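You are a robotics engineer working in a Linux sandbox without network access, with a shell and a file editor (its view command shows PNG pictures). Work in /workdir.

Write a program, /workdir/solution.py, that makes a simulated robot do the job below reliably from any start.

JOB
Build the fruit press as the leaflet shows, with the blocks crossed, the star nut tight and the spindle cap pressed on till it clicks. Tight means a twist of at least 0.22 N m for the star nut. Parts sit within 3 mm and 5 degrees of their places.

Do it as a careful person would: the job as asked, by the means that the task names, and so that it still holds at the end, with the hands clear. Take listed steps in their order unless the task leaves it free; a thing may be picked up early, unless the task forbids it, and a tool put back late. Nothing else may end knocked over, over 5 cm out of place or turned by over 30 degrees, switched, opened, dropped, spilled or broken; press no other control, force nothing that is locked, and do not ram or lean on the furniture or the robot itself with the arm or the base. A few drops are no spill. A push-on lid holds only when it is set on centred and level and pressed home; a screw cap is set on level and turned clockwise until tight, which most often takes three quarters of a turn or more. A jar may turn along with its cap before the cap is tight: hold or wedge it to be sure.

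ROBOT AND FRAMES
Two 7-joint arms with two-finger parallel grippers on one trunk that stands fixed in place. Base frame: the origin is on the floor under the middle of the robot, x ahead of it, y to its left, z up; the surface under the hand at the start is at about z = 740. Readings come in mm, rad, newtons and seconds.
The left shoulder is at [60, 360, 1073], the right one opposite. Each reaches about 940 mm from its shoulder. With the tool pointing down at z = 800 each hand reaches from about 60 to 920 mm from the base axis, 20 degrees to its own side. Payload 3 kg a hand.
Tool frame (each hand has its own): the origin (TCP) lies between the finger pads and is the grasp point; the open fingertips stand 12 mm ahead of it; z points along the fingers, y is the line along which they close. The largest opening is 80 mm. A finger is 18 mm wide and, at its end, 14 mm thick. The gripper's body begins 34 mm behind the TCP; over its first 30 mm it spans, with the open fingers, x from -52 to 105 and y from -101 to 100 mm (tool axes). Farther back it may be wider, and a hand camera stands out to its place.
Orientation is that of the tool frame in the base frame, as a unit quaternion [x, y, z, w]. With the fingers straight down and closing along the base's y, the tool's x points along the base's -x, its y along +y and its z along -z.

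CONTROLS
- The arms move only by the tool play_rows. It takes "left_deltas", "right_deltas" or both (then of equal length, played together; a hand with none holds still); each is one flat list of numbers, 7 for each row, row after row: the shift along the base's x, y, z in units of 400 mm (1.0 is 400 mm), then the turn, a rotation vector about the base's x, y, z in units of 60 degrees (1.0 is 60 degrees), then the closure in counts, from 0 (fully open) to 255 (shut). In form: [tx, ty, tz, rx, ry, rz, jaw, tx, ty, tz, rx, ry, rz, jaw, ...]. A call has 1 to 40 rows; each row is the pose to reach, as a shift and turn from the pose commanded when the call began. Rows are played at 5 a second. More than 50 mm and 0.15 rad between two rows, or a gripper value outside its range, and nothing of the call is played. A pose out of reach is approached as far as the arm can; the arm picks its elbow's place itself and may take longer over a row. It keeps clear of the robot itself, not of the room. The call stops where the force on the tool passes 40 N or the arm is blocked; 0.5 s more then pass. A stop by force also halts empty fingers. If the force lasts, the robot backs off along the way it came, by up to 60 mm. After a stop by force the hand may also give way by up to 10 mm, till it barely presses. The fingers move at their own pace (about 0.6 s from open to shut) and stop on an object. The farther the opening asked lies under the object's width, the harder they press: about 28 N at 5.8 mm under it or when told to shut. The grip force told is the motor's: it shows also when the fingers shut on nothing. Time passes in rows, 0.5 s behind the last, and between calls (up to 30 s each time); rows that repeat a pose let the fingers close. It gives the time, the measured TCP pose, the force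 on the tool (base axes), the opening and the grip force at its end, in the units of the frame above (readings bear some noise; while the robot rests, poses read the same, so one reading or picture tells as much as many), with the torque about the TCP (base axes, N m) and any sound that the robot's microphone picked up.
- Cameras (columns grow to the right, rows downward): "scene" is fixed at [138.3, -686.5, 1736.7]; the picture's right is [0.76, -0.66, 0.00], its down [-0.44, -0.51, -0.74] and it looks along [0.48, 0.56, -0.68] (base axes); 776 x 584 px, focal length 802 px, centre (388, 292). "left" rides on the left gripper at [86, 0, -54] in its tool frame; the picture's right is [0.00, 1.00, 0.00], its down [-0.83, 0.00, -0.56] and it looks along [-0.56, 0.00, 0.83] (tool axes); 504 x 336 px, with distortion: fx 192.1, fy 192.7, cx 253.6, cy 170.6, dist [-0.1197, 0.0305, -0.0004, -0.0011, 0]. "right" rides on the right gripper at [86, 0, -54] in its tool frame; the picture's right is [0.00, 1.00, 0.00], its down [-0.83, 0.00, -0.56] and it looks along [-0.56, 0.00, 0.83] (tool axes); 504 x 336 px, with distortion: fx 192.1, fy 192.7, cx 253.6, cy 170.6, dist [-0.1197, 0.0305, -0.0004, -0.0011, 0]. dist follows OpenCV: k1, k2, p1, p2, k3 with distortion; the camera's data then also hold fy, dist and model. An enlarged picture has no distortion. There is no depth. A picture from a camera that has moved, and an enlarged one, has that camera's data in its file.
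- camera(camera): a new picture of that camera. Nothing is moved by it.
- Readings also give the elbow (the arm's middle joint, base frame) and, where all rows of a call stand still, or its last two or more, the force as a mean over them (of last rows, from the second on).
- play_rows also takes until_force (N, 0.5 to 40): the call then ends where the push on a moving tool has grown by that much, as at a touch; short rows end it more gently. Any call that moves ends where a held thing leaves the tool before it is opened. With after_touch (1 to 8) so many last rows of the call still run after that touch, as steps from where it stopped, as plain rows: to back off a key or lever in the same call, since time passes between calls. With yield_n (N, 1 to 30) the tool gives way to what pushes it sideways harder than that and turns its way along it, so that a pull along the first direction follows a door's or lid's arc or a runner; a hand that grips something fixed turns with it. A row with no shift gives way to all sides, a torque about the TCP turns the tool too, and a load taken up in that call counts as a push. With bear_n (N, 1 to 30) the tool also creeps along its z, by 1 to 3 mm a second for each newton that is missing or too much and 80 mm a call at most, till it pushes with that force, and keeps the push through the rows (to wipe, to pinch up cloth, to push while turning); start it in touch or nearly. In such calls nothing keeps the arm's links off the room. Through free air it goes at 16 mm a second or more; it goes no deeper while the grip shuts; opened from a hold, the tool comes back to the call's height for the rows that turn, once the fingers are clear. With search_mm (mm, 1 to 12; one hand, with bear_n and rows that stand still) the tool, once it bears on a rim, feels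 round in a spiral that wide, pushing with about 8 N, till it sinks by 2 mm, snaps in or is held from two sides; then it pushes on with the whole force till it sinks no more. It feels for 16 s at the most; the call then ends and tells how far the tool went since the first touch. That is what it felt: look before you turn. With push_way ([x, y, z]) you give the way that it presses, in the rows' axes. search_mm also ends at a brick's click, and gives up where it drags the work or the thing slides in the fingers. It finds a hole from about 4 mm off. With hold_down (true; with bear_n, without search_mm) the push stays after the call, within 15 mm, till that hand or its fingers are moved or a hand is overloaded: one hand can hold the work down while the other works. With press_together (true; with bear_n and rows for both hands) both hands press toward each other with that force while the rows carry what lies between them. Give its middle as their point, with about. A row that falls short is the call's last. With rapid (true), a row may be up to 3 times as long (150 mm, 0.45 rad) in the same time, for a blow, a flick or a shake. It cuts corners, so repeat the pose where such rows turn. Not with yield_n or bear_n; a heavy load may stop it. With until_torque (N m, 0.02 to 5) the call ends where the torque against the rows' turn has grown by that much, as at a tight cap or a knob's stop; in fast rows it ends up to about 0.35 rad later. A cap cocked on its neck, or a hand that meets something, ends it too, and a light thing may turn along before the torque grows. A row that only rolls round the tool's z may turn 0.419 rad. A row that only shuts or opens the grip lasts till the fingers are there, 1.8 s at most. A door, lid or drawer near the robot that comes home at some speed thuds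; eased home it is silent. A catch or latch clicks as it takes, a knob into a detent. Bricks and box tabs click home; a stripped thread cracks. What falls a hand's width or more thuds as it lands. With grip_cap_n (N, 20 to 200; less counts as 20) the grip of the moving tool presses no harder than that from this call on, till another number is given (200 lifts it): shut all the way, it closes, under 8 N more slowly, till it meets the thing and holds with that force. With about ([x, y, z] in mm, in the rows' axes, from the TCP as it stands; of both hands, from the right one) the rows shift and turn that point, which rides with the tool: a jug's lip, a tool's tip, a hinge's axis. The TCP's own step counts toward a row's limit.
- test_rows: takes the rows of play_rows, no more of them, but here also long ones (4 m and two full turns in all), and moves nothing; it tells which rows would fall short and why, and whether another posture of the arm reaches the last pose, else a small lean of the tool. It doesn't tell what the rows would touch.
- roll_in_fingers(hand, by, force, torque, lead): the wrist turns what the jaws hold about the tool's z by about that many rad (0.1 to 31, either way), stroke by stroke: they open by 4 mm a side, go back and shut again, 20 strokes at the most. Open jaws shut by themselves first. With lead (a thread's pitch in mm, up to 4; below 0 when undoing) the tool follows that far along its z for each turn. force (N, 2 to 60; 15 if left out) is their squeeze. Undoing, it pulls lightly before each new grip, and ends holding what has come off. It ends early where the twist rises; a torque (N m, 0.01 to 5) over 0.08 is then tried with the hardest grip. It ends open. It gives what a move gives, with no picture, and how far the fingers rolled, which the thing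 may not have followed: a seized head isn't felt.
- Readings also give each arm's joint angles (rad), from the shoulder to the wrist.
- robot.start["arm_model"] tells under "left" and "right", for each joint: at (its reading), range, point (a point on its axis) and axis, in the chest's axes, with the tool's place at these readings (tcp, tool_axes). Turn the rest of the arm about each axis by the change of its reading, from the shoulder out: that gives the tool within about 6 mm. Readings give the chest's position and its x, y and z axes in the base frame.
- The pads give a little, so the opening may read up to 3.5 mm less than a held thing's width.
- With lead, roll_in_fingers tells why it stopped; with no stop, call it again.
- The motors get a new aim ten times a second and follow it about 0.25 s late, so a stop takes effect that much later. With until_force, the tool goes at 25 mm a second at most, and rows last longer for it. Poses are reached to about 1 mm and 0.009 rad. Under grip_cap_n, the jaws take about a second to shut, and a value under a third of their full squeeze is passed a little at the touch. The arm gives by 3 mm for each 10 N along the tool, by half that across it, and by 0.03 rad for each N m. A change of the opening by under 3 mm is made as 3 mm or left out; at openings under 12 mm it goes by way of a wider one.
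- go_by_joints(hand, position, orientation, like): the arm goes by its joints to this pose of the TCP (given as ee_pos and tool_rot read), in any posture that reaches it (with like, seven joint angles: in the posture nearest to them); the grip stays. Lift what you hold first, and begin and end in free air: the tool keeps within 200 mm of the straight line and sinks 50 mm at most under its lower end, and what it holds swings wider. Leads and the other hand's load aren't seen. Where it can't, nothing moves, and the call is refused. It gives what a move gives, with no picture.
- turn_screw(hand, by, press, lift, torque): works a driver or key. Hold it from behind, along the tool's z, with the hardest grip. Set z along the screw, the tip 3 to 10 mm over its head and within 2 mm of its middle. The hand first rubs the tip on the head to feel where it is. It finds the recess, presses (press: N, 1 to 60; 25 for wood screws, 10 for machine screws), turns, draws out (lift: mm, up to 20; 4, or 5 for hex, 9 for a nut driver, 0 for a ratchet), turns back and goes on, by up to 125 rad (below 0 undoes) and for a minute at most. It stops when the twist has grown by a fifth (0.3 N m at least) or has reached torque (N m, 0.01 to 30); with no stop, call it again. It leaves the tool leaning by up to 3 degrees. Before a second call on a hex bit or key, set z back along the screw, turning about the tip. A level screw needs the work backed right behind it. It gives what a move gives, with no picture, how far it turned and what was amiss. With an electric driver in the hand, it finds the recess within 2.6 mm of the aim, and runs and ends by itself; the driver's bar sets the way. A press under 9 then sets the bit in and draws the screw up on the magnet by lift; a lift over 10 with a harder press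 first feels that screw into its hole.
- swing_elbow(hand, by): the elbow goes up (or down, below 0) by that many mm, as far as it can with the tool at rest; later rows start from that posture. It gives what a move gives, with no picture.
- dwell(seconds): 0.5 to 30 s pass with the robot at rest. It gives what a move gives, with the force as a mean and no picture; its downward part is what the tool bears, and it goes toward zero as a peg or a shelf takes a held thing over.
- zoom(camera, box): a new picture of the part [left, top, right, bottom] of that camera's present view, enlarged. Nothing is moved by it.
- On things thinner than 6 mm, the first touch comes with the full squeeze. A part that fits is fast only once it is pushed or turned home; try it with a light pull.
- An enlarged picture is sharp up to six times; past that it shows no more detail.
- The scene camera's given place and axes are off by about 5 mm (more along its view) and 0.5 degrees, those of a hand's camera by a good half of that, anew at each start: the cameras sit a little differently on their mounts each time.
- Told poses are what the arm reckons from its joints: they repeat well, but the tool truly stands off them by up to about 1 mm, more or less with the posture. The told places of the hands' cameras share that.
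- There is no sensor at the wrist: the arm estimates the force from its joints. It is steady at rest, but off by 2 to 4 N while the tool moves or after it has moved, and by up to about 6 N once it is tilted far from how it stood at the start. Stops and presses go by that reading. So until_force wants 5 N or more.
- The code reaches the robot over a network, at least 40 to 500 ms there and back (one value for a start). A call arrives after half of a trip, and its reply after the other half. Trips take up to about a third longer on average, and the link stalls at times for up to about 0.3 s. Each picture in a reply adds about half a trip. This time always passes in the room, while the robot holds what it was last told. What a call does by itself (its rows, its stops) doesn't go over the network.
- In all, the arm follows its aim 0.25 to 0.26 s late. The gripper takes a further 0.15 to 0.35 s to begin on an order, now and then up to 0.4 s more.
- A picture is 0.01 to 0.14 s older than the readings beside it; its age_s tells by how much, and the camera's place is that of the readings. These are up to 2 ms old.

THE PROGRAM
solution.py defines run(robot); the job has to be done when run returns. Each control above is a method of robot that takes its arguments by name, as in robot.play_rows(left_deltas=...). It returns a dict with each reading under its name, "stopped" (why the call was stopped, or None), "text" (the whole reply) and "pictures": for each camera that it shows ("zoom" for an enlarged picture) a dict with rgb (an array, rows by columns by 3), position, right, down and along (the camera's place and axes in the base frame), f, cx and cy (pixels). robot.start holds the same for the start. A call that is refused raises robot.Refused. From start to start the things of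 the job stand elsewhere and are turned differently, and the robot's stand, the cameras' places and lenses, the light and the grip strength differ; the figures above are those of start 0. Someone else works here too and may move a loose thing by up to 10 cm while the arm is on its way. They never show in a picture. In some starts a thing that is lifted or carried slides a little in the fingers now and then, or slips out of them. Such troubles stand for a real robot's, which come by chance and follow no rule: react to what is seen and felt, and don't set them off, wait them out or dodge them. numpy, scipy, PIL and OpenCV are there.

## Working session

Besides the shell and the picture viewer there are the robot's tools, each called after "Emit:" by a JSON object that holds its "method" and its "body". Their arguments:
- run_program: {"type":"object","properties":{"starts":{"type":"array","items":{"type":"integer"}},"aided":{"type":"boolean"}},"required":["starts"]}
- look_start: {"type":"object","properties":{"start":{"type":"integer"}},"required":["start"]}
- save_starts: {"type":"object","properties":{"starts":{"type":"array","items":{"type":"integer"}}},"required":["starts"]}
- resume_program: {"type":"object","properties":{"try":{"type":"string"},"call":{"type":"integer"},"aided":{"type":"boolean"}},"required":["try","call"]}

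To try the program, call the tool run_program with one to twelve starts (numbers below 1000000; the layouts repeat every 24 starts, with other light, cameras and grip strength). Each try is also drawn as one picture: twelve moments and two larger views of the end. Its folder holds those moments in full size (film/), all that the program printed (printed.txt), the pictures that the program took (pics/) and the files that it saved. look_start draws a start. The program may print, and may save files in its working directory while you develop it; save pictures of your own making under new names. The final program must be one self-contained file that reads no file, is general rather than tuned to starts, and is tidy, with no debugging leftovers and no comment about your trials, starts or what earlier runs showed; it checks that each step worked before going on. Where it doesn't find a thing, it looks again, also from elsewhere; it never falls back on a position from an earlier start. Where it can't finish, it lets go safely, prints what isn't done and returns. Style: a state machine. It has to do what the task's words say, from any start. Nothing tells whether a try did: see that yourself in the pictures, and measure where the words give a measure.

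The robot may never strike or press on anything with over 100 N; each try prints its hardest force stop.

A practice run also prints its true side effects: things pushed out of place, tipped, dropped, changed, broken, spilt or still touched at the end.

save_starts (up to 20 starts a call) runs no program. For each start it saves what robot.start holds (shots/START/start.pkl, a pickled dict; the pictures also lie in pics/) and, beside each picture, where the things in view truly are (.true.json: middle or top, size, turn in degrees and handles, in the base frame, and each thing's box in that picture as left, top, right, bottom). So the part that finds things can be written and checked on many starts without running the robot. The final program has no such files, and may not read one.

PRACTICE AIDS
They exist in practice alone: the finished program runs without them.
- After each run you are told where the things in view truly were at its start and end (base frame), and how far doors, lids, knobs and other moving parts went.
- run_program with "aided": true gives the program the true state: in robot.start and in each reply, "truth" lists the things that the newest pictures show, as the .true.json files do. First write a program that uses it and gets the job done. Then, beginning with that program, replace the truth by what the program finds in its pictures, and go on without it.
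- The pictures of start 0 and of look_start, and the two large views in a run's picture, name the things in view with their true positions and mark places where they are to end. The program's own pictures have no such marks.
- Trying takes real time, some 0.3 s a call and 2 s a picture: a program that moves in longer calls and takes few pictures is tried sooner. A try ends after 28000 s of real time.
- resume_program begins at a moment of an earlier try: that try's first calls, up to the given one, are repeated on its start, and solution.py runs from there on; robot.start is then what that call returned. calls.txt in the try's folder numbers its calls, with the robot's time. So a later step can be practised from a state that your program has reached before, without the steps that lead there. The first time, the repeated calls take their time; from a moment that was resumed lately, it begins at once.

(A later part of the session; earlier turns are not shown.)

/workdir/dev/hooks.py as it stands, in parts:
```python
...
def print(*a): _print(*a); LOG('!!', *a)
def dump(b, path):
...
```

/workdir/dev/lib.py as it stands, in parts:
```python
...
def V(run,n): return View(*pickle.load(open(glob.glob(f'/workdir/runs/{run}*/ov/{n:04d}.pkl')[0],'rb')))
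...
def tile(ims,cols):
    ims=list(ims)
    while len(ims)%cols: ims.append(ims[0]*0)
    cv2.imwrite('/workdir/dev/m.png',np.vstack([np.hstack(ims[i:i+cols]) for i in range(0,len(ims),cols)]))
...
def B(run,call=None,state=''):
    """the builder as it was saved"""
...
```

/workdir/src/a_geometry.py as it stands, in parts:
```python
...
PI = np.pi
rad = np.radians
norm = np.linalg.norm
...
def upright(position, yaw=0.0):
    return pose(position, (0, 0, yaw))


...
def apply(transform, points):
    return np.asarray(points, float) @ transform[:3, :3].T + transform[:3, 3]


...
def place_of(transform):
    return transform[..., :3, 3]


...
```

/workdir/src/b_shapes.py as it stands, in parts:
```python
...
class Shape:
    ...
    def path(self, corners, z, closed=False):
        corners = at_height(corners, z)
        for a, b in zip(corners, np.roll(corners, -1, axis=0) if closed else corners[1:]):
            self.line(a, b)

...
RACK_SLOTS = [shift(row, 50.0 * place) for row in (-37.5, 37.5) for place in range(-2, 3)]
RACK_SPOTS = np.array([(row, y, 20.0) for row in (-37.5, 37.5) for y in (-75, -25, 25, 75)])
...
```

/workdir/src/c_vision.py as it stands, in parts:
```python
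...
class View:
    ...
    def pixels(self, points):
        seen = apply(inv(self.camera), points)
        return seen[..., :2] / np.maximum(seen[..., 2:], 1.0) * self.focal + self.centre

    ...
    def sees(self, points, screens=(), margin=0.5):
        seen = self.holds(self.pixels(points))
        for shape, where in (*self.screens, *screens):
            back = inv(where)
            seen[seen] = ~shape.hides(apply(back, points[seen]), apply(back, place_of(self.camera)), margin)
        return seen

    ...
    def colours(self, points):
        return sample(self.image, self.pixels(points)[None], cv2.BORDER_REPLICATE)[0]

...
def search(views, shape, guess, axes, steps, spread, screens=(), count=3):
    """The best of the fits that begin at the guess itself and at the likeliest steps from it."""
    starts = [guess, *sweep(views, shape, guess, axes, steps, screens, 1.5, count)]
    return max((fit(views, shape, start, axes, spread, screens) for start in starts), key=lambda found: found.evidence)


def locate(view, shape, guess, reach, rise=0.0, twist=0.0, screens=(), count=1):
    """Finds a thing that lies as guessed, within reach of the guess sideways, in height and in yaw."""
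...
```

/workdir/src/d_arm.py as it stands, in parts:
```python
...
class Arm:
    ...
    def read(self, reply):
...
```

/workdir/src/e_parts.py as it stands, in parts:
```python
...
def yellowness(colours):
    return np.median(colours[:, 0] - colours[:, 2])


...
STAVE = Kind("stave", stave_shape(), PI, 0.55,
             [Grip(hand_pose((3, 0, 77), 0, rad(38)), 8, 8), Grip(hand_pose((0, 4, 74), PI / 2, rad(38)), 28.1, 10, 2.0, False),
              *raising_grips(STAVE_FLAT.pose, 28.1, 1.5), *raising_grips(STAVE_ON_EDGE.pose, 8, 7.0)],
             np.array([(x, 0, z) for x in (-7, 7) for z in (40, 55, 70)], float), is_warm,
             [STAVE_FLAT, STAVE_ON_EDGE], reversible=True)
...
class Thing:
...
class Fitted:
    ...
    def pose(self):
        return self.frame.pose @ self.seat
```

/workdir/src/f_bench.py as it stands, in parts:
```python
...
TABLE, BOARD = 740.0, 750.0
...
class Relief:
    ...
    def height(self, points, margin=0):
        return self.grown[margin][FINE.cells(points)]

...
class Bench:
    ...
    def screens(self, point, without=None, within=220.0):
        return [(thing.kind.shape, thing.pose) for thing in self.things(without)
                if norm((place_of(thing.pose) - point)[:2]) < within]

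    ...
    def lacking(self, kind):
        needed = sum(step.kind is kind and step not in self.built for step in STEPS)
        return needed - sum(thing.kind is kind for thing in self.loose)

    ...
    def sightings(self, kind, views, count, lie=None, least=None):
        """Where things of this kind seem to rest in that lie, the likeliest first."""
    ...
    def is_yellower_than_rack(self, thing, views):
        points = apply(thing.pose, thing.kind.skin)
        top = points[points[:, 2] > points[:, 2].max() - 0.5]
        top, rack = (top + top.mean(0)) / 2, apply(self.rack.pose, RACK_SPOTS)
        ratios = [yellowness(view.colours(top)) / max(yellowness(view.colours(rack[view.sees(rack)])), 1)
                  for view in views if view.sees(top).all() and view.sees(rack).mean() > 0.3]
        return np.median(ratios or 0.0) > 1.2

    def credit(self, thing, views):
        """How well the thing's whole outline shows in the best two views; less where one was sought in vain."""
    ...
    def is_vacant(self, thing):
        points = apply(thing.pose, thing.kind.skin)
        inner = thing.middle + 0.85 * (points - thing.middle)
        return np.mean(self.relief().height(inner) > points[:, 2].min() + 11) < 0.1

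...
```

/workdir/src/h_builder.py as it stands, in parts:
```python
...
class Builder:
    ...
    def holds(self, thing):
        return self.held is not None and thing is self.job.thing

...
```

View /workdir/dev/m.png

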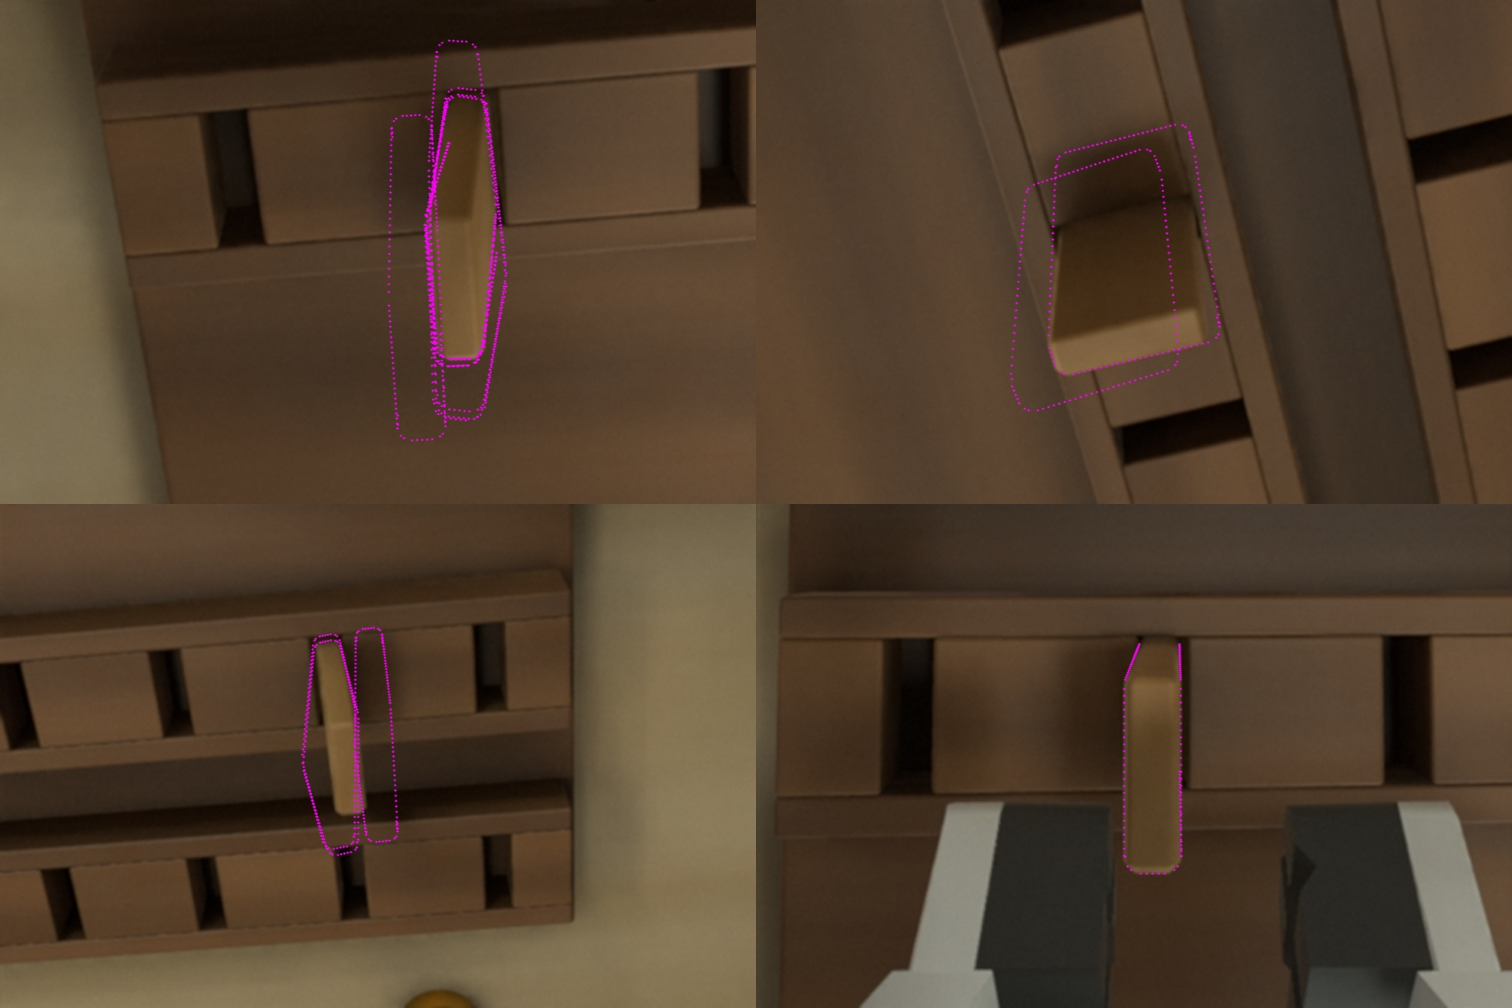

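```bash
cd /workdir/dev; export OMP_NUM_THREADS=1 OPENBLAS_NUM_THREADS=1; cat > q5.py <<'E'
from lib import *
run=sys.argv[1]
for n in map(int,sys.argv[2:]):
    b=B(run+'/',n,'survey');bench=b.bench
    ns=[k for k in sorted(int(os.path.basename(g)[:4]) for g in glob.glob(f'/workdir/runs/{run}/ov/*.pkl')) if k>n][:12]
    views=[V(run,k) for k in ns];out=[]
    for slot in RACK_SLOTS:
        for lean in rad([0,-4,4,-8,8]):
            t=Thing(STAVE,bench.rack.pose@slot@pose((0,0,0),(0,lean,0)))
            if all(norm(o.middle-t.middle)>20 for o in bench.loose):
                out.append((round(bench.credit(t,views),2),bench.is_yellower_than_rack(t,views),place_of(t.pose).round()[:2].tolist(),round(np.degrees(lean))))
    print(n,sorted(out,reverse=True)[:5])
E
python q5.py 039_start81 445 575 624 662; grep -E "^== (SURVEY|EXAMINE)|examined" ../runs/039_start73/log.txt ../runs/039_start85/log.txt | cut -c1-140
```

```text
445 [(np.float64(0.7), np.False_, [746.0, 289.0], 4), (np.float64(0.68), np.False_, [746.0, 289.0], 0), (np.float64(0.61), np.False_, [746.0, 289.0], -4), (np.float64(0.58), np.False_, [746.0, 139.0], -8), (np.float64(0.56), np.False_, [821.0, 139.0], 0)]
575 [(np.float64(0.63), np.False_, [746.0, 289.0], 0), (np.float64(0.61), np.False_, [746.0, 289.0], 4), (np.float64(0.53), np.False_, [746.0, 289.0], -8), (np.float64(0.53), np.False_, [746.0, 189.0], 4), (np.float64(0.51), np.False_, [746.0, 289.0], -4)]
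624 [(np.float64(0.68), np.False_, [746.0, 289.0], 0), (np.float64(0.57), np.False_, [746.0, 289.0], 4), (np.float64(0.52), np.False_, [746.0, 289.0], -4), (np.float64(0.5), np.False_, [746.0, 189.0], -8), (np.float64(0.48), np.False_, [821.0, 189.0], 0)]
662 [(np.float64(0.73), np.False_, [746.0, 289.0], 4), (np.float64(0.58), np.False_, [746.0, 189.0], 0), (np.float64(0.56), np.False_, [821.0, 189.0], -8), (np.float64(0.55), np.False_, [746.0, 289.0], 0), (np.float64(0.53), np.False_, [821.0, 139.0], -8)]
../runs/039_start73/log.txt:== SURVEY #0 t0 cpu0
../runs/039_start73/log.txt:== SURVEY #48 t122 cpu51
../runs/039_start73/log.txt:== SURVEY #289 t582 cpu111
../runs/039_start73/log.txt:== SURVEY #337 t688 cpu188
../runs/039_start73/log.txt:== EXAMINE #375 t747 cpu259
../runs/039_start73/log.txt:   examined (802.3 385.4 752.3|0.9 0.3 176.5)
../runs/039_start73/log.txt:== EXAMINE #541 t1058 cpu286
../runs/039_start73/log.txt:== SURVEY #550 t1088 cpu303
../runs/039_start73/log.txt:== EXAMINE #588 t1146 cpu383
../runs/039_start73/log.txt:   examined (729.6 389.8 751.3|-1.8 -0.0 176.6)
../runs/039_start73/log.txt:== EXAMINE #664 t1326 cpu407
../runs/039_start73/log.txt:== SURVEY #674 t1364 cpu429
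../runs/039_start73/log.txt:== EXAMINE #688 t1387 cpu431
../runs/039_start73/log.txt:   examined (664.5 -178.3 743.3|-0.2 -0.2 90.0)
../runs/039_start73/log.txt:== EXAMINE #748 t1526 cpu471
../runs/039_start73/log.txt:   examined (546.0 392.9 744.0|-14.8 -5.9 130.4)
../runs/039_start85/log.txt:== SURVEY #0 t0 cpu0
../runs/039_start85/log.txt:== SURVEY #19 t32 cpu4
../runs/039_start85/log.txt:== SURVEY #65 t143 cpu57
../runs/039_start85/log.txt:== EXAMINE #104 t238 cpu81
../runs/039_start85/log.txt:   examined (799.3 -187.1 743.5|-0.6 0.5 149.0)
../runs/039_start85/log.txt:== EXAMINE #140 t302 cpu90
../runs/039_start85/log.txt:   examined (742.6 -323.2 743.1|-0.3 0.1 -82.2)
../runs/039_start85/log.txt:== EXAMINE #177 t380 cpu119
../runs/039_start85/log.txt:   examined (821.9 -312.0 742.9|-0.6 -0.2 -82.7)
../runs/039_start85/log.txt:== SURVEY #452 t807 cpu171
../runs/039_start85/log.txt:== EXAMINE #514 t924 cpu247
../runs/039_start85/log.txt:   examined (815.6 431.9 744.1|-88.9 -19.8 15.9)
../runs/039_start85/log.txt:== SURVEY #523 t939 cpu282
../runs/039_start85/log.txt:== EXAMINE #562 t1022 cpu383
../runs/039_start85/log.txt:   examined (814.1 432.0 744.8|-84.8 -30.7 4.3)
../runs/039_start85/log.txt:== SURVEY #573 t1068 cpu416
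../runs/039_start85/log.txt:== EXAMINE #611 t1151 cpu500
../runs/039_start85/log.txt:   examined (813.8 432.1 744.6|-84.8 -30.6 4.3)
../runs/039_start85/log.txt:== SURVEY #622 t1198 cpu528
../runs/039_start85/log.txt:== EXAMINE #660 t1279 cpu625
../runs/039_start85/log.txt:   examined (815.0 432.2 744.2|-89.2 -18.4 16.7)
../runs/039_start85/log.txt:== EXAMINE #755 t1477 cpu653
../runs/039_start85/log.txt:   examined (700.4 -201.2 743.8|-0.3 -0.2 98.1)
../runs/039_start85/log.txt:== EXAMINE #767 t1497 cpu672
../runs/039_start85/log.txt:   examined (636.0 -210.5 743.2|-0.2 -0.2 98.0)
../runs/039_start85/log.txt:== EXAMINE #822 t1614 cpu694
../runs/039_start85/log.txt:   examined (940.6 405.8 740.2|1.0 -2.0 158.5)
../runs/039_start85/log.txt:== EXAMINE #848 t1663 cpu702
../runs/039_start85/log.txt:   examined (881.5 434.5 741.2|0.2 0.0 -168.6)
../runs/039_start85/log.txt:== EXAMINE #882 t1718 cpu711
../runs/039_start85/log.txt:   examined (551.3 281.3 741.0|0.2 -0.1 134.9)
../runs/039_start85/log.txt:== EXAMINE #1069 t2108 cpu755
../runs/039_start85/log.txt:   examined (908.7 299.1 740.5|-0.4 -0.6 165.1)
```

```bash
cd /workdir; grep -E "^(==|!!|   examined)" runs/039_start85/log.txt | awk '{if(match($0,/#[0-9]+/)){n=substr($0,RSTART+1,RLENGTH-1)+0} if(n>=425&&n<=830)print}' | cut -c1-170 | grep -v -E "== (CHOOSE|RECOVER|VERIFY|INSERT)"; cat src/c_vision.py | sed -n 150,272p
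```

```text
== PICK #435 t782 cpu171 stave left grip 0 (820.4 389.7 750.0|-0.0 0.0 179.8) -> (17.5 -53.9 59.5|0.0 0.0 18.0) cost 1.2
!! insert: the left arm stopped on its way: stopped in row 5 (left hand): the held thing left the tool; the commanded pose is now the measured one
== SURVEY #452 t807 cpu171
== PICK #487 t854 cpu244 stave left grip 0 (745.4 390.0 750.0|-0.0 0.0 179.8) -> (17.5 -53.9 59.5|0.0 0.0 18.0) cost 1.2
== EXAMINE #514 t924 cpu247
   examined (815.6 431.9 744.1|-88.9 -19.8 15.9)
!! no hand can bring a stave to its place
== SURVEY #523 t939 cpu282
== EXAMINE #562 t1022 cpu383
   examined (814.1 432.0 744.8|-84.8 -30.7 4.3)
!! no hand can bring a stave to its place
== SURVEY #573 t1068 cpu416
== EXAMINE #611 t1151 cpu500
   examined (813.8 432.1 744.6|-84.8 -30.6 4.3)
!! no hand can bring a stave to its place
== SURVEY #622 t1198 cpu528
== EXAMINE #660 t1279 cpu625
   examined (815.0 432.2 744.2|-89.2 -18.4 16.7)
== PICK #671 t1325 cpu644 stave left grip 2 (815.0 432.2 744.2|-89.2 -18.4 16.7) -> (600.0 300.0 750.0|0.0 0.0 60.0) cost 4.9
== SET_DOWN #684 t1360 cpu645
!! SLID? 688 stave 27.0 27.0
== GAUGE #688 t1366 cpu645
!! GAUGED (0.2 -0.2 -2.2|-0.4 -0.1 -0.4) step None
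== SET_DOWN #696 t1377 cpu647
!! SLID? 702 stave 27.0 27.0
== GAUGE #702 t1388 cpu647
!! GAUGED (0.0 0.0 0.0|-0.0 -0.0 0.0) step None
== SET_DOWN #710 t1400 cpu648
== PICK #722 t1420 cpu651 stave right grip 0 (600.1 299.6 751.3|0.0 0.0 -120.0) -> (-17.5 53.9 59.5|0.0 -0.0 18.0) cost 0.9
== EXAMINE #755 t1477 cpu653
   examined (700.4 -201.2 743.8|-0.3 -0.2 98.1)
== EXAMINE #767 t1497 cpu672
   examined (636.0 -210.5 743.2|-0.2 -0.2 98.0)
== PICK #778 t1532 cpu688 block right grip 0 (636.0 -210.5 743.2|-0.2 -0.2 98.0) -> (0.0 0.0 110.0|-0.0 0.0 -90.0) cost 0.8
== PICK #801 t1582 cpu691 block right grip 0 (700.4 -201.2 743.8|-0.3 -0.2 98.1) -> (0.0 0.0 128.0|-0.0 -0.0 180.0) cost 0.3
== EXAMINE #822 t1614 cpu694
   examined (940.6 405.8 740.2|1.0 -2.0 158.5)
        return Sighting(start, 0.0)

    def pixels_at(amounts):
        return [view.pixels(apply(stepped(start, axes, amounts), points)) for view, points, _ in seen]

    def misses(amounts):
        return ((np.vstack(pixels_at(amounts)) - np.vstack(pixels)) * across).sum(1) - offsets

    change = np.zeros(6)
    for reach in reaches:
        pixels = pixels_at(change)
        ways = [view.ways(points, tangents, stepped(start, axes, change)) for view, points, tangents in seen]
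        across = turned(np.vstack(ways), PI / 2)
        offsets, strength = np.hstack([view.nearest_edges(at, way, reach) for (view, _, _), at, way in zip(seen, pixels, ways)])
        slopes = np.stack([(misses(change + 1e-4 * way) - misses(change)) / 1e-4 for way in np.eye(6)], axis=1)
        for _ in range(4):
            miss = misses(change)
            weights = np.minimum(strength / 15, 1) / (1 + (miss / (0.25 * reach)) ** 2) / 0.7 ** 2
            change -= np.linalg.solve(slopes.T @ (slopes * weights[:, None]) + np.diag(np.power(spread, -2.0)),
                                      slopes.T @ (weights * miss) + change / np.square(spread))
    directions = np.vstack([sample(view.directions(1.0), at[None])[0] for (view, _, _), at in zip(seen, pixels_at(change))])
    shown = (abs(misses(change)) < 1.2) & (strength > 0) & ((directions * doubled(np.vstack(ways))).sum(1) > 0.05)
    facing = across * np.sign((np.vstack([at - at.mean(0) for at in pixels]) * across).sum(1, keepdims=True))
    sides = [facing @ way > 0.75 for way in circle(1.0, 12)]
    closure = min((shown[side].mean() for side in sides if side.sum() >= 6), default=0.0)
    return Sighting(stepped(start, axes, change), float(shown.mean()), len(shown), float(closure))


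def search(views, shape, guess, axes, steps, spread, screens=(), count=3):
    """The best of the fits that begin at the guess itself and at the likeliest steps from it."""
    starts = [guess, *sweep(views, shape, guess, axes, steps, screens, 1.5, count)]
    return max((fit(views, shape, start, axes, spread, screens) for start in starts), key=lambda found: found.evidence)


def locate(view, shape, guess, reach, rise=0.0, twist=0.0, screens=(), count=1):
    """Finds a thing that lies as guessed, within reach of the guess sideways, in height and in yaw."""
    middle = apply(guess, shape.points.mean(0))
    pixel, axes = 1 / view.scale_at(middle), shift(*middle)
    unmoved = fit([view], shape, guess, axes, (3, 3, max(rise, 1e-3), 1e-5, 1e-5, max(twist, 1e-5)), screens)
    if reach <= 1.5 * pixel:
        return unmoved
    step, size = max(reach / 10, pixel), norm((apply(guess, shape.points) - middle)[:, :2], axis=1).max()
    steps = lattice(span(reach, step), span(reach, step), span(rise, 2.5 * step), rz=span(twist, 1.5 * step / size))
    nearer = (2.5 * step if step > 1.5 * pixel else 0.0, min(rise, 6 * step), min(twist, 3 * step / size))
    found = [locate(view, shape, where, *nearer, screens)
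             for where in sweep([view], shape, guess, axes, steps, screens, max(1.0, 0.5 * step / pixel), count)]
    return max([*found, unmoved], key=lambda sighting: sighting.score)


def pinpoint(views, shape, guess, twist, screens):
    """The pose near the guess, tipped in any way, on which several views agree."""
    steps = lattice(span(4, 2), span(4, 2), span(18, 3), span(0.45, 0.09), span(0.45, 0.09), span(twist / 2, 0.1))
    spread = (3, 3, 3, 0.1, 0.1, 0.1)
    starts = [locate(view, shape, guess, 15, 0, twist, screens, 3).pose for view in views]
    for _ in range(2):
        found = []
        for view, start in zip(views, starts):
            axes = pose(apply(start, shape.bounds.mean(0)), rotvec_of(view.camera))
            found.append(fit(views, shape, search(views, shape, start, axes, steps, spread, screens).pose, axes, spread, screens))
        best = max(found, key=lambda sighting: sighting.evidence)
        starts = [best.pose] * len(views)
    return best


class Plan:
    """A raster over the work area: rows along x, columns along y."""

    def __init__(self, low, high, cell):
        self.low, self.cell = np.array(low, float), cell
        self.x, self.y = np.meshgrid(np.arange(low[0], high[0], cell), np.arange(low[1], high[1], cell), indexing="ij")

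    def points(self, z):
        return np.dstack([self.x, self.y, np.full(self.x.shape, z)])

    def cells(self, points):
        index = np.round((np.asarray(points)[..., :2] - self.low) / self.cell).astype(int)
        index = np.clip(index, 0, np.subtract(self.x.shape, 1))
        return index[..., 0], index[..., 1]


def sketch_of(shape, where):
    """Edge points and their tangents by height: level edges that show from above, and plumb ones of a slender thing."""
    points, tangents = shape.edges(apply(inv(where), (0, 0, 1e4)))
    points, tangents, bounds = apply(where, points), tangents @ where[:3, :3].T, apply(where, shape.bounds)
    heights = points[:, 2].round(1)
    shown = (heights > bounds[:, 2].min() + 3.5) & (abs(tangents[:, 2]) < 0.1)
    sketch = {z: (points[shown & level, :2], tangents[shown & level, :2]) for z in np.unique(heights[shown]) for level in [heights == z]}
    if np.ptp(bounds[:, 2]) > 2 * np.ptp(bounds[:, :2]):
        corners = np.unique(bounds[:, :2], axis=0)
        sketch.update({z: (np.repeat(corners, 8, axis=0), None) for z in np.arange(7.0, bounds[:, 2].max() - 5, 12)})
    return sketch


def proposals(view, sketch, period, support, count):
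    """The likeliest poses of a thing that stands about at the support's height, in a view from above."""
    x, y = place_of(view.camera)[:2]
    plan = Plan((x - 220, y - 360), (x + 330, y + 360), 1.4)
    size = tuple(cv2.getOptimalDFTSize(n) for n in plan.x.shape)
    plumb, spectra = doubled(np.dstack([plan.y - y, plan.x - x])).astype(np.float32), {}
    for z, (_, tangents) in sketch.items():
        pixels = view.pixels(plan.points(support + z))
        found = edge_field(sample(view.image, pixels, cv2.BORDER_REPLICATE), 0.8) * view.holds(pixels)[..., None]
        if tangents is None:
            found = np.dstack([(found * plumb).sum(2), np.zeros_like(found[..., 0])])
        spectra[z] = cv2.dft(np.pad(found, [(0, size[0] - found.shape[0]), (0, size[1] - found.shape[1]), (0, 0)]))
    radius = max(norm(points, axis=1).max() for points, _ in sketch.values())
    best, yaws = np.full(size, -1.0), np.zeros(size)
    for yaw in np.linspace(0, period, int(period * radius / 3.5) + 1, endpoint=False):
        product = 0
        for z, (points, tangents) in sketch.items():
            stencil = np.zeros((*size, 2), np.float32)
            index = np.round(turned(points, yaw) / plan.cell).astype(int) % size
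            np.add.at(stencil, (index[:, 0], index[:, 1]), (1, 0) if tangents is None else doubled(turned(tangents, yaw)[:, ::-1]))
            product = product + cv2.mulSpectrums(spectra[z], cv2.dft(stencil), 0, conjB=True)
        score = cv2.idft(product, flags=cv2.DFT_SCALE)[..., 0] / sum(len(points) for points, _ in sketch.values())
        yaws[score > best] = yaw
        best = np.maximum(best, score)
    best = best[:plan.x.shape[0], :plan.x.shape[1]]
    peaks = np.argwhere((best == cv2.dilate(best, np.ones((13, 13)))) & (best > 0.1))
    peaks = peaks[np.argsort(-best[tuple(peaks.T)])[:count]]
    return [upright((plan.x[i, j], plan.y[i, j], support), yaws[i, j]) for i, j in peaks]
```

```bash
cd /workdir/dev; export OMP_NUM_THREADS=1 OPENBLAS_NUM_THREADS=1; cat p6.py; ls ../runs/039_start85/ov | awk -F. '{print $1}' | uniq | awk '$1>=514 && $1<=530' | tr '\n' ' '; ls ../runs/039_start85/st | awk -F_ '$1>=514 && $1<=530'; python - <<'E'
from lib import *
run='039_start81'
ims=[]
for n in (445,575,624,662):
    b=B(run+'/',n,'survey');bench=b.bench
    ns=[k for k in sorted(int(os.path.basename(g)[:4]) for g in glob.glob(f'/workdir/runs/{run}/ov/*.pkl')) if k>n][:12]
    views=[V(run,k) for k in ns]
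    for lean in rad([0,-4,4,-8,8]):
        T=upright((745.6,289,750),PI)@pose((0,0,0),(0,lean,0))
        points = apply(T, STAVE.skin)
        top = points[points[:, 2] > points[:, 2].max() - (0.5 if lean==0 else 4.5)]
        top, rack = (top + top.mean(0)) / 2, apply(bench.rack.pose, RACK_SPOTS)
        ratios = [yellowness(view.colours(top)) / max(yellowness(view.colours(rack[view.sees(rack)])), 1)
                  for view in views if view.sees(top).all() and view.sees(rack).mean() > 0.3]
        print(n,round(np.degrees(lean)),np.round(ratios,2))
    if n==445:
        for v in views:
            p=v.pixels(np.array([745,289,800.]))
            if v.holds(p):
                im=np.ascontiguousarray(v.picture['rgb'][...,::-1]);x,y=p.astype(int)
                im=cv2.copyMakeBorder(im,60,60,60,60,0)[y:y+120,x:x+120];ims.append(cv2.resize(im,(300,300),interpolation=cv2.INTER_CUBIC))
tile(ims,4)
E
```

```text
from lib import *
run,call=sys.argv[1],int(sys.argv[2])
b=B(run+'/',call,'choose');bench=b.bench;pl=b.planner
steps=bench.next_steps();kind=steps[0].kind;rel=bench.relief()
print('frame',P(bench.frame.pose),'rack',P(bench.rack.pose),[(t.kind.name,P(t.pose)) for t in bench.loose if t.kind is not STAVE])
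gi=lambda g:(kind.grips+kind.shifting_grips).index(g)
print('seatings',[(h.arm.side[0],gi(h.grip),round(float(h.cost),1)) for s in steps for h in pl.seatings(s,bench.frame.pose,rel)])
for th in [t for t in bench.loose if t.kind is kind]:
    print('thing',P(th.pose),'axis',th.pose[:3,2].round(2),'in rack',P(inv(bench.rack.pose)@th.pose),'shunned',len(th.shunned))
    print('takes',[(h.arm.side[0],gi(h.grip),round(float(h.cost),1)) for h in pl.takes(th,kind.grips+kind.shifting_grips)])
    rel=bench.relief(without=th)
    print('spots',len(list(pl.bare_places(kind,kind.lies[:1],rel,[bench.frame.pose]))))
    for nm,f in (('next',pl.next_job),('drag',lambda:pl.dragging_job(th))):
        t=time.time();j=f();print(nm,j and (j.arm.side,P(j.target),j.step and j.step.number,round(float(j.cost),1),P(j.start@j.grip.tool)),'%.1fs'%(time.time()-t))
    if len(sys.argv)>3:
      for arm in b.arms.values():
        for i,g in enumerate(kind.grips+kind.shifting_grips):
            rows=[]
            for tw in kind.likenesses(th.pose):
                T=tw@g.tool;s=max(arm.strain(T),arm.strain(shift(z=60)@T))
                if s<np.inf: rows.append((round(float(np.degrees(yaw_of(T)))),round(float(arm.posture(T)[0])),round(float(s),1),round(rel.overlap(apply(tw,g.skin),0),1),round(rel.overlap(arm.forearm(T),0))))
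            rows.sort(key=lambda r:(max(r[3],r[4])))
            if rows: print(' ',arm.side[0],i,rows[:3])
0514 0517 0520 0523 0528 0530 0514_choose.pkl
0514_examine.pkl
0523_choose.pkl
0523_survey.pkl
445 0 [0.98 1.33 1.   1.39 0.84 1.34]
445 -4 [0.9  1.31 0.98 1.39 0.61 1.27]
445 4 [0.96 1.34 0.99 1.38 0.89 1.36]
445 -8 [0.77 0.98 0.85 1.36 0.6  0.69]
445 8 [0.94 1.33 0.89 1.39]
575 0 [0.92 1.31 0.96 1.32]
575 -4 [0.83 1.3  0.9  1.3 ]
575 4 [0.91 1.32 0.98 1.32]
575 -8 [0.52 0.78 0.85 1.22]
575 8 [0.91 1.34 0.95 1.3 ]
624 0 [0.92 1.33 1.02 1.52 0.91 1.28]
624 -4 [0.85 1.31 0.95 1.51 0.64 1.27]
624 4 [0.9  1.35 1.02 0.91 1.29]
624 -8 [0.77 1.05 0.85 1.45 0.58 0.76]
624 8 [0.93 1.34 0.95 0.9  1.29]
662 0 [0.88 1.32 0.99 1.41 0.67 1.4 ]
662 -4 [0.88 1.3  0.93 1.4  0.72 1.26]
662 4 [0.95 1.34 0.98 1.39 0.95 1.4 ]
662 -8 [0.61 0.85 0.85 1.3  0.93]
662 8 [0.88 1.34 0.94 1.37 0.95 1.42]
```

View /workdir/dev/m.png

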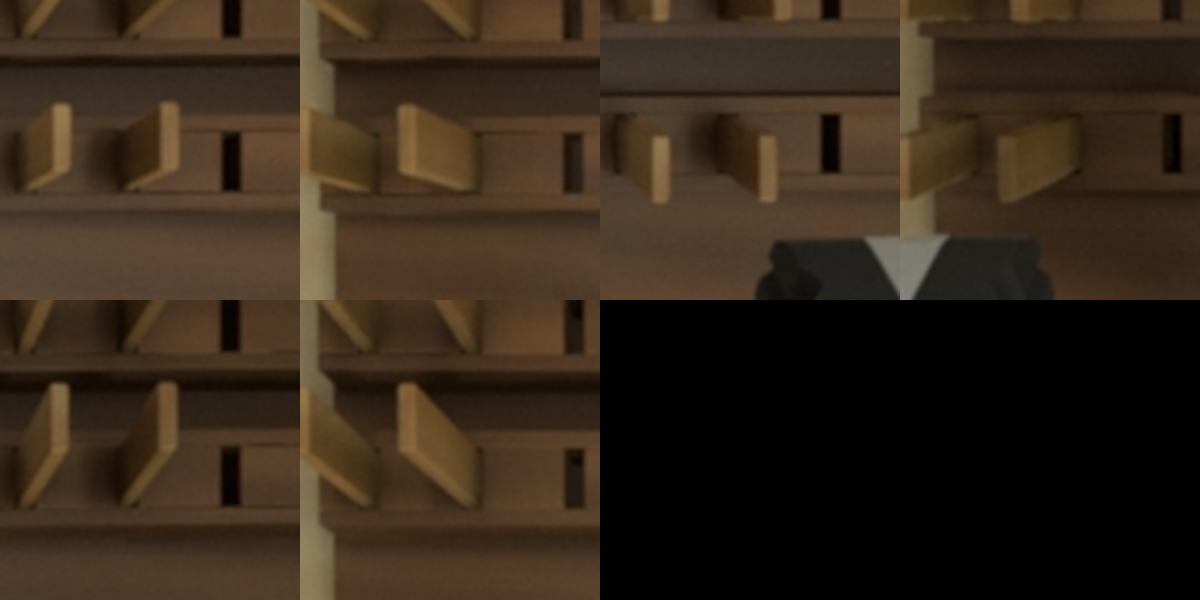

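```bash
cd /workdir/dev; export OMP_NUM_THREADS=1 OPENBLAS_NUM_THREADS=1; python p6.py 039_start85 523 v; cat > q6.py <<'E'
from lib import *
import re
for d in sorted(glob.glob('/workdir/runs/03[3-9]_*')):
    run=os.path.basename(d)
    if not os.path.exists(d+'/log.txt') or not os.path.exists(d+'/st'): continue
    L=open(d+'/log.txt').read()
    for m in re.finditer(r'== SURVEY #(\d+)',L):
        n=int(m[1])
        try: b=B(run+'/',n,'survey')
        except Exception as e: continue
        if b.bench.rack.pose is None or b.bench.lacking(STAVE)<=0: continue
        e=re.search(r'== EXAMINE #(\d+)(?:(?!\n==).)*?fit #\d+ stave(?:(?!\n==).)*?examined (\S+ \S+ [^|]+)\|(\S+ \S+ [^)]+)',L[m.end():],re.S)
        print(run,n,b.bench.lacking(STAVE),e and (e[1],e[2],e[3]))
E
python q6.py
```

```text
frame (640.1 20.8 740.7 y-84.9) rack (782.7 289.9 750.0 y-0.2) [('block', '(700.2 -206.4 742.0 y98.3)'), ('block', '(636.3 -208.0 742.0 y98.0)'), ('star nut', '(550.6 283.1 742.0 y45.0)'), ('spindle cap', '(908.2 300.1 742.0 y-0.0)'), ('washer', '(939.8 405.0 742.0 y0.0)')]
seatings [('r', 0, 0.9), ('l', 0, 3.8)]
thing (815.6 431.9 744.1 y-83.8) axis [-0.39  0.92 -0.01] in rack (32.5 142.1 -5.9 y-83.7) shunned 0
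takes []
spots 916
next None 0.2s
drag None 12.1s
  l 1 [(-67, 661, 1.1, 231.0, -87)]
  l 2 [(-67, 647, 0.0, 0.9, -134), (113, 703, 1.7, 14.3, -91)]
  l 3 [(113, 653, 0.6, 189.4, -108)]
  l 6 [(-67, 661, 0.0, 0.5, -125), (113, 661, 0.0, 0.5, -125)]
  l 7 [(-67, 689, 0.5, 0.5, -95), (113, 650, 0.0, 0.6, -137)]
  l 8 [(113, 661, 0.0, 0.5, -125), (-67, 661, 0.0, 0.5, -125)]
  l 9 [(-67, 689, 0.5, 0.5, -95), (113, 650, 0.0, 0.6, -137)]
  l 10 [(113, 668, 0.1, 0.2, -125), (-67, 656, 0.0, 0.8, -125)]
  l 11 [(113, 654, 0.0, 0.3, -136), (-67, 680, 0.3, 0.8, -94)]
  l 12 [(-67, 668, 0.0, 0.2, -125), (113, 656, 0.0, 0.8, -125)]
  l 13 [(-67, 698, 0.7, 0.2, -97), (113, 647, 0.0, 0.9, -138)]
033_start52 309 1 ('451', '(844.2 383.0 775.9', '-74.3 -59.3 59.3')
033_start57 388 1 ('502', '(817.0 290.2 750.6', '4.0 -0.6 176.3')
033_start57 467 1 ('502', '(817.0 290.2 750.6', '4.0 -0.6 176.3')
033_start57 611 1 ('649', '(855.5 157.7 754.0', '-69.9 81.0 -73.2')
033_start57 669 1 ('754', '(855.0 159.3 749.0', '-68.3 77.6 -78.1')
033_start57 716 1 ('754', '(855.0 159.3 749.0', '-68.3 77.6 -78.1')
033_start57 765 1 None
033_start57 814 1 None
033_start57 865 1 None
033_start57 911 1 None
033_start57 961 1 None
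033_start57 1008 1 None
033_start57 1046 1 None
033_start57 1085 1 None
033_start59 414 1 ('587', '(556.4 251.2 764.6', '-127.1 -0.4 -127.3')
034_start59 208 1 ('246', '(718.1 443.0 749.2', '0.2 -1.0 1.8')
035_start55 122 1 ('159', '(659.2 393.8 755.0', '4.9 -125.3 124.8')
035_start55 175 1 ('212', '(660.6 393.9 754.6', '5.9 -125.0 124.7')
035_start55 247 1 ('285', '(662.4 369.4 753.2', '2.7 -126.0 127.0')
037_start59 139 1 ('177', '(579.1 560.3 740.4', '-36.8 88.1 -79.3')
038_start60 349 1 ('474', '(568.7 159.9 765.1', '122.8 -9.1 122.5')
038_start64 235 1 ('478', '(741.3 292.1 750.6', '0.2 -0.7 179.0')
038_start64 440 1 ('478', '(741.3 292.1 750.6', '0.2 -0.7 179.0')
038_start65 234 1 ('269', '(744.7 289.8 750.0', '-0.1 -0.1 179.7')
038_start68 231 1 ('546', '(818.1 226.1 787.8', '0.7 -89.9 1.1')
038_start68 408 1 ('546', '(818.1 226.1 787.8', '0.7 -89.9 1.1')
038_start68 590 1 ('629', '(695.3 -108.8 752.5', '12.6 -124.4 124.8')
038_start68 662 1 ('700', '(591.6 160.9 756.1', '-8.1 -89.4 -7.9')
038_start68 723 1 ('761', '(591.5 160.7 756.2', '-8.0 -89.7 -7.9')
038_start68 784 1 ('822', '(591.5 160.9 756.0', '-7.9 -89.6 -7.9')
038_start68 895 1 ('972', '(695.1 -109.4 751.6', '12.9 -124.0 124.9')
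038_start68 933 1 ('972', '(695.1 -109.4 751.6', '12.9 -124.0 124.9')
038_start68 989 1 None
038_start68 1027 1 None
038_start68 1074 1 None
038_start68 1122 1 None
038_start68 1171 1 None
038_start68 1209 1 None
039_start73 289 1 ('375', '(802.3 385.4 752.3', '0.9 0.3 176.5')
039_start73 337 1 ('375', '(802.3 385.4 752.3', '0.9 0.3 176.5')
039_start73 550 1 ('588', '(729.6 389.8 751.3', '-1.8 -0.0 176.6')
039_start81 445 1 ('776', '(745.3 288.7 751.0', '-0.1 -7.9 -179.6')
039_start81 575 1 ('776', '(745.3 288.7 751.0', '-0.1 -7.9 -179.6')
039_start81 624 1 ('776', '(745.3 288.7 751.0', '-0.1 -7.9 -179.6')
039_start81 662 1 ('776', '(745.3 288.7 751.0', '-0.1 -7.9 -179.6')
039_start81 700 1 ('776', '(745.3 288.7 751.0', '-0.1 -7.9 -179.6')
039_start81 738 1 ('776', '(745.3 288.7 751.0', '-0.1 -7.9 -179.6')
039_start85 452 1 ('514', '(815.6 431.9 744.1', '-88.9 -19.8 15.9')
039_start85 523 1 ('562', '(814.1 432.0 744.8', '-84.8 -30.7 4.3')
039_start85 573 1 ('611', '(813.8 432.1 744.6', '-84.8 -30.6 4.3')
039_start85 622 1 ('660', '(815.0 432.2 744.2', '-89.2 -18.4 16.7')
```

```bash
cd /workdir/dev; export OMP_NUM_THREADS=1 OPENBLAS_NUM_THREADS=1; grep -n -A4 "^def stepped" ../src/*.py; grep -n -B1 -A6 "RACK_SPOTS =" ../src/b_shapes.py; cat > q7.py <<'E'
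from lib import *
C=[('033_start57',388,(817.0,290.2,750.6),(4,-.6,176.3)),('034_start59',208,(718.1,443.0,749.2),(.2,-1,1.8)),('038_start64',235,(741.3,292.1,750.6),(.2,-.7,179)),('038_start64',440,(741.3,292.1,750.6),(.2,-.7,179)),
('038_start65',234,(744.7,289.8,750),(0,0,179.7)),('039_start73',337,(802.3,385.4,752.3),(.9,.3,176.5)),('039_start73',550,(729.6,389.8,751.3),(-1.8,0,176.6)),
('039_start81',445,(745.3,288.7,751),(0,-7.9,-179.6)),('039_start81',575,(745.3,288.7,751),(0,-7.9,-179.6)),('039_start81',624,(745.3,288.7,751),(0,-7.9,-179.6)),('039_start81',700,(745.3,288.7,751),(0,-7.9,-179.6)),
('033_start52',309,(844.2,383,775.9),(-74.3,-59.3,59.3)),('038_start68',231,(818.1,226.1,787.8),(.7,-89.9,1.1)),('035_start55',122,(659.2,393.8,755),(4.9,-125.3,124.8)),('038_start60',349,(568.7,159.9,765.1),(122.8,-9.1,122.5)),
('033_start59',414,(556.4,251.2,764.6),(-127.1,-.4,-127.3)),('033_start57',611,(855.5,157.7,754),(-69.9,81,-73.2)),('039_start85',452,(815.6,431.9,744.1),(-88.9,-19.8,15.9))]
def ratio(bench,view,T):
    points = apply(T, STAVE.skin)
    top = points[points[:, 2] > points[:, 2].max() - 0.5]
    top, rack = (top + top.mean(0)) / 2, apply(bench.rack.pose, RACK_SPOTS)
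    return yellowness(view.colours(top)) / max(yellowness(view.colours(rack[view.sees(rack)])), 1) if view.sees(top).all() and view.sees(rack).mean() > 0.3 else np.nan
for run,n,p,r in C[int(sys.argv[1])::2]:
    b=B(run+'/',n,'survey');bench=b.bench;kind=STAVE
    L=open(f'/workdir/runs/{run}/log.txt').read();import re
    end=int(re.search(r'== SURVEY #%d .*?\n== \w+ #(\d+)'%n,L,re.S)[1])
    ns=[k for k in sorted(int(os.path.basename(g)[:4]) for g in glob.glob(f'/workdir/runs/{run}/ov/*.pkl')) if n<k<=end]
    views=[V(run,k) for k in ns];true=apply(pose(p,rad(np.array(r))),(0,0,40))
    things=[(i,Thing(kind,s.pose)) for i,lie in enumerate(kind.lies) for s in bench.sightings(kind,views,24,lie,0.4)]
    things=[(i,t) for i,t in things if bench.is_vacant(t)]
    things+=[(9,t) for slot in RACK_SLOTS for t in [Thing(kind,bench.rack.pose@slot)] if all(norm(o.middle-t.middle)>20 for o in bench.loose)]
    relief=bench.relief();out=[]
    for i,t in things:
        m=t.middle;vs=[v for v in views if v.holds(v.pixels(m))]
        found=[locate(v,kind.shape,t.pose,4,0,0.05,bench.screens(m)) for v in vs]
        out.append(dict(lie=i,m=m,miss=norm((m-true)[:2]),over=relief.height(m)>TABLE,score=[s.score for s in found],closure=[s.closure for s in found],count=[s.count for s in found],
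          old=[ratio(bench,v,t.pose) for v in vs],new=[ratio(bench,v,s.pose) for v,s in zip(vs,found)],doubt=sum(0.03 if o.examined else 0.15 for o in bench.vanished if o.kind is kind and norm(o.middle-m)<15)))
    pickle.dump(out,open(f'/tmp/stray_{run}_{n}.pkl','wb'));print(run,n,len(out),flush=True)
E
(python q7.py 0 > /tmp/q7a 2>&1 & python q7.py 1 > /tmp/q7b 2>&1; wait); cat /tmp/q7a /tmp/q7b
```

```text
../src/a_geometry.py:50:def stepped(transform, axes, step):
../src/a_geometry.py-51-    """The pose after a shift and a turn, given in those axes."""
../src/a_geometry.py-52-    return axes @ pose(step[:3], step[3:]) @ inv(axes) @ transform
../src/a_geometry.py-53-
../src/a_geometry.py-54-
219-RACK_SLOTS = [shift(row, 50.0 * place) for row in (-37.5, 37.5) for place in range(-2, 3)]
220:RACK_SPOTS = np.array([(row, y, 20.0) for row in (-37.5, 37.5) for y in (-75, -25, 25, 75)])
221-
222-
223-def rack_shape(loaded=False):
224-    """The board and its two bars; the origin is under the middle of the ten staves."""
225-    shape = Shape(gap=8.0)
226-    board = rectangle(-204, 79, -129, 129)
Still running in the background as job /tmp/bash_jobs.1000/55f4015f90e7 (pid 13923).
```

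```bash
cd /workdir/dev; grep -n "accepts" ../src/*.py; cat ed.py; sleep 420; cat /tmp/q7a /tmp/q7b
```

```text
../src/e_parts.py:149:    def accepts(self, seat):
../src/h_builder.py:563:                      if self.sight_seat(view, part, (-3, 3)) < FAINT or not step.accepts(part.seat)]
def ed(f,*pairs):
    import glob
    p=glob.glob('/workdir/src/'+f+'_*.py')[0];s=open(p).read()
    for a,b in zip(pairs[::2],pairs[1::2]):
        assert s.count(a)==1,(s.count(a),a)
        s=s.replace(a,b)
    open(p,'w').write(s)
def method(f,name,text):
    """replace a def (any indent) by text"""
    import glob,re
    p=glob.glob('/workdir/src/'+f+'_*.py')[0];L=open(p).read().split('\n')
    i=[k for k,l in enumerate(L) if re.match(r'\s*def '+name+r'\(',l)];assert len(i)==1,(name,i);i=i[0]
    ind=len(L[i])-len(L[i].lstrip());j=i+1
    while j<len(L) and (not L[j].strip() or len(L[j])-len(L[j].lstrip())>ind): j+=1
    while not L[j-1].strip(): j-=1
    L[i:j]=text.strip('\n').split('\n') if text.strip() else []
    open(p,'w').write('\n'.join(L))
033_start57 388 564
038_start64 235 545
038_start65 234 481
039_start73 550 602
039_start81 575 590
039_start81 700 574
038_start68 231 492
038_start60 349 560
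033_start57 611 653
034_start59 208 469
038_start64 440 553
039_start73 337 593
039_start81 445 542
039_start81 624 607
033_start52 309 590
035_start55 122 465
033_start59 414 541
039_start85 452 614
```

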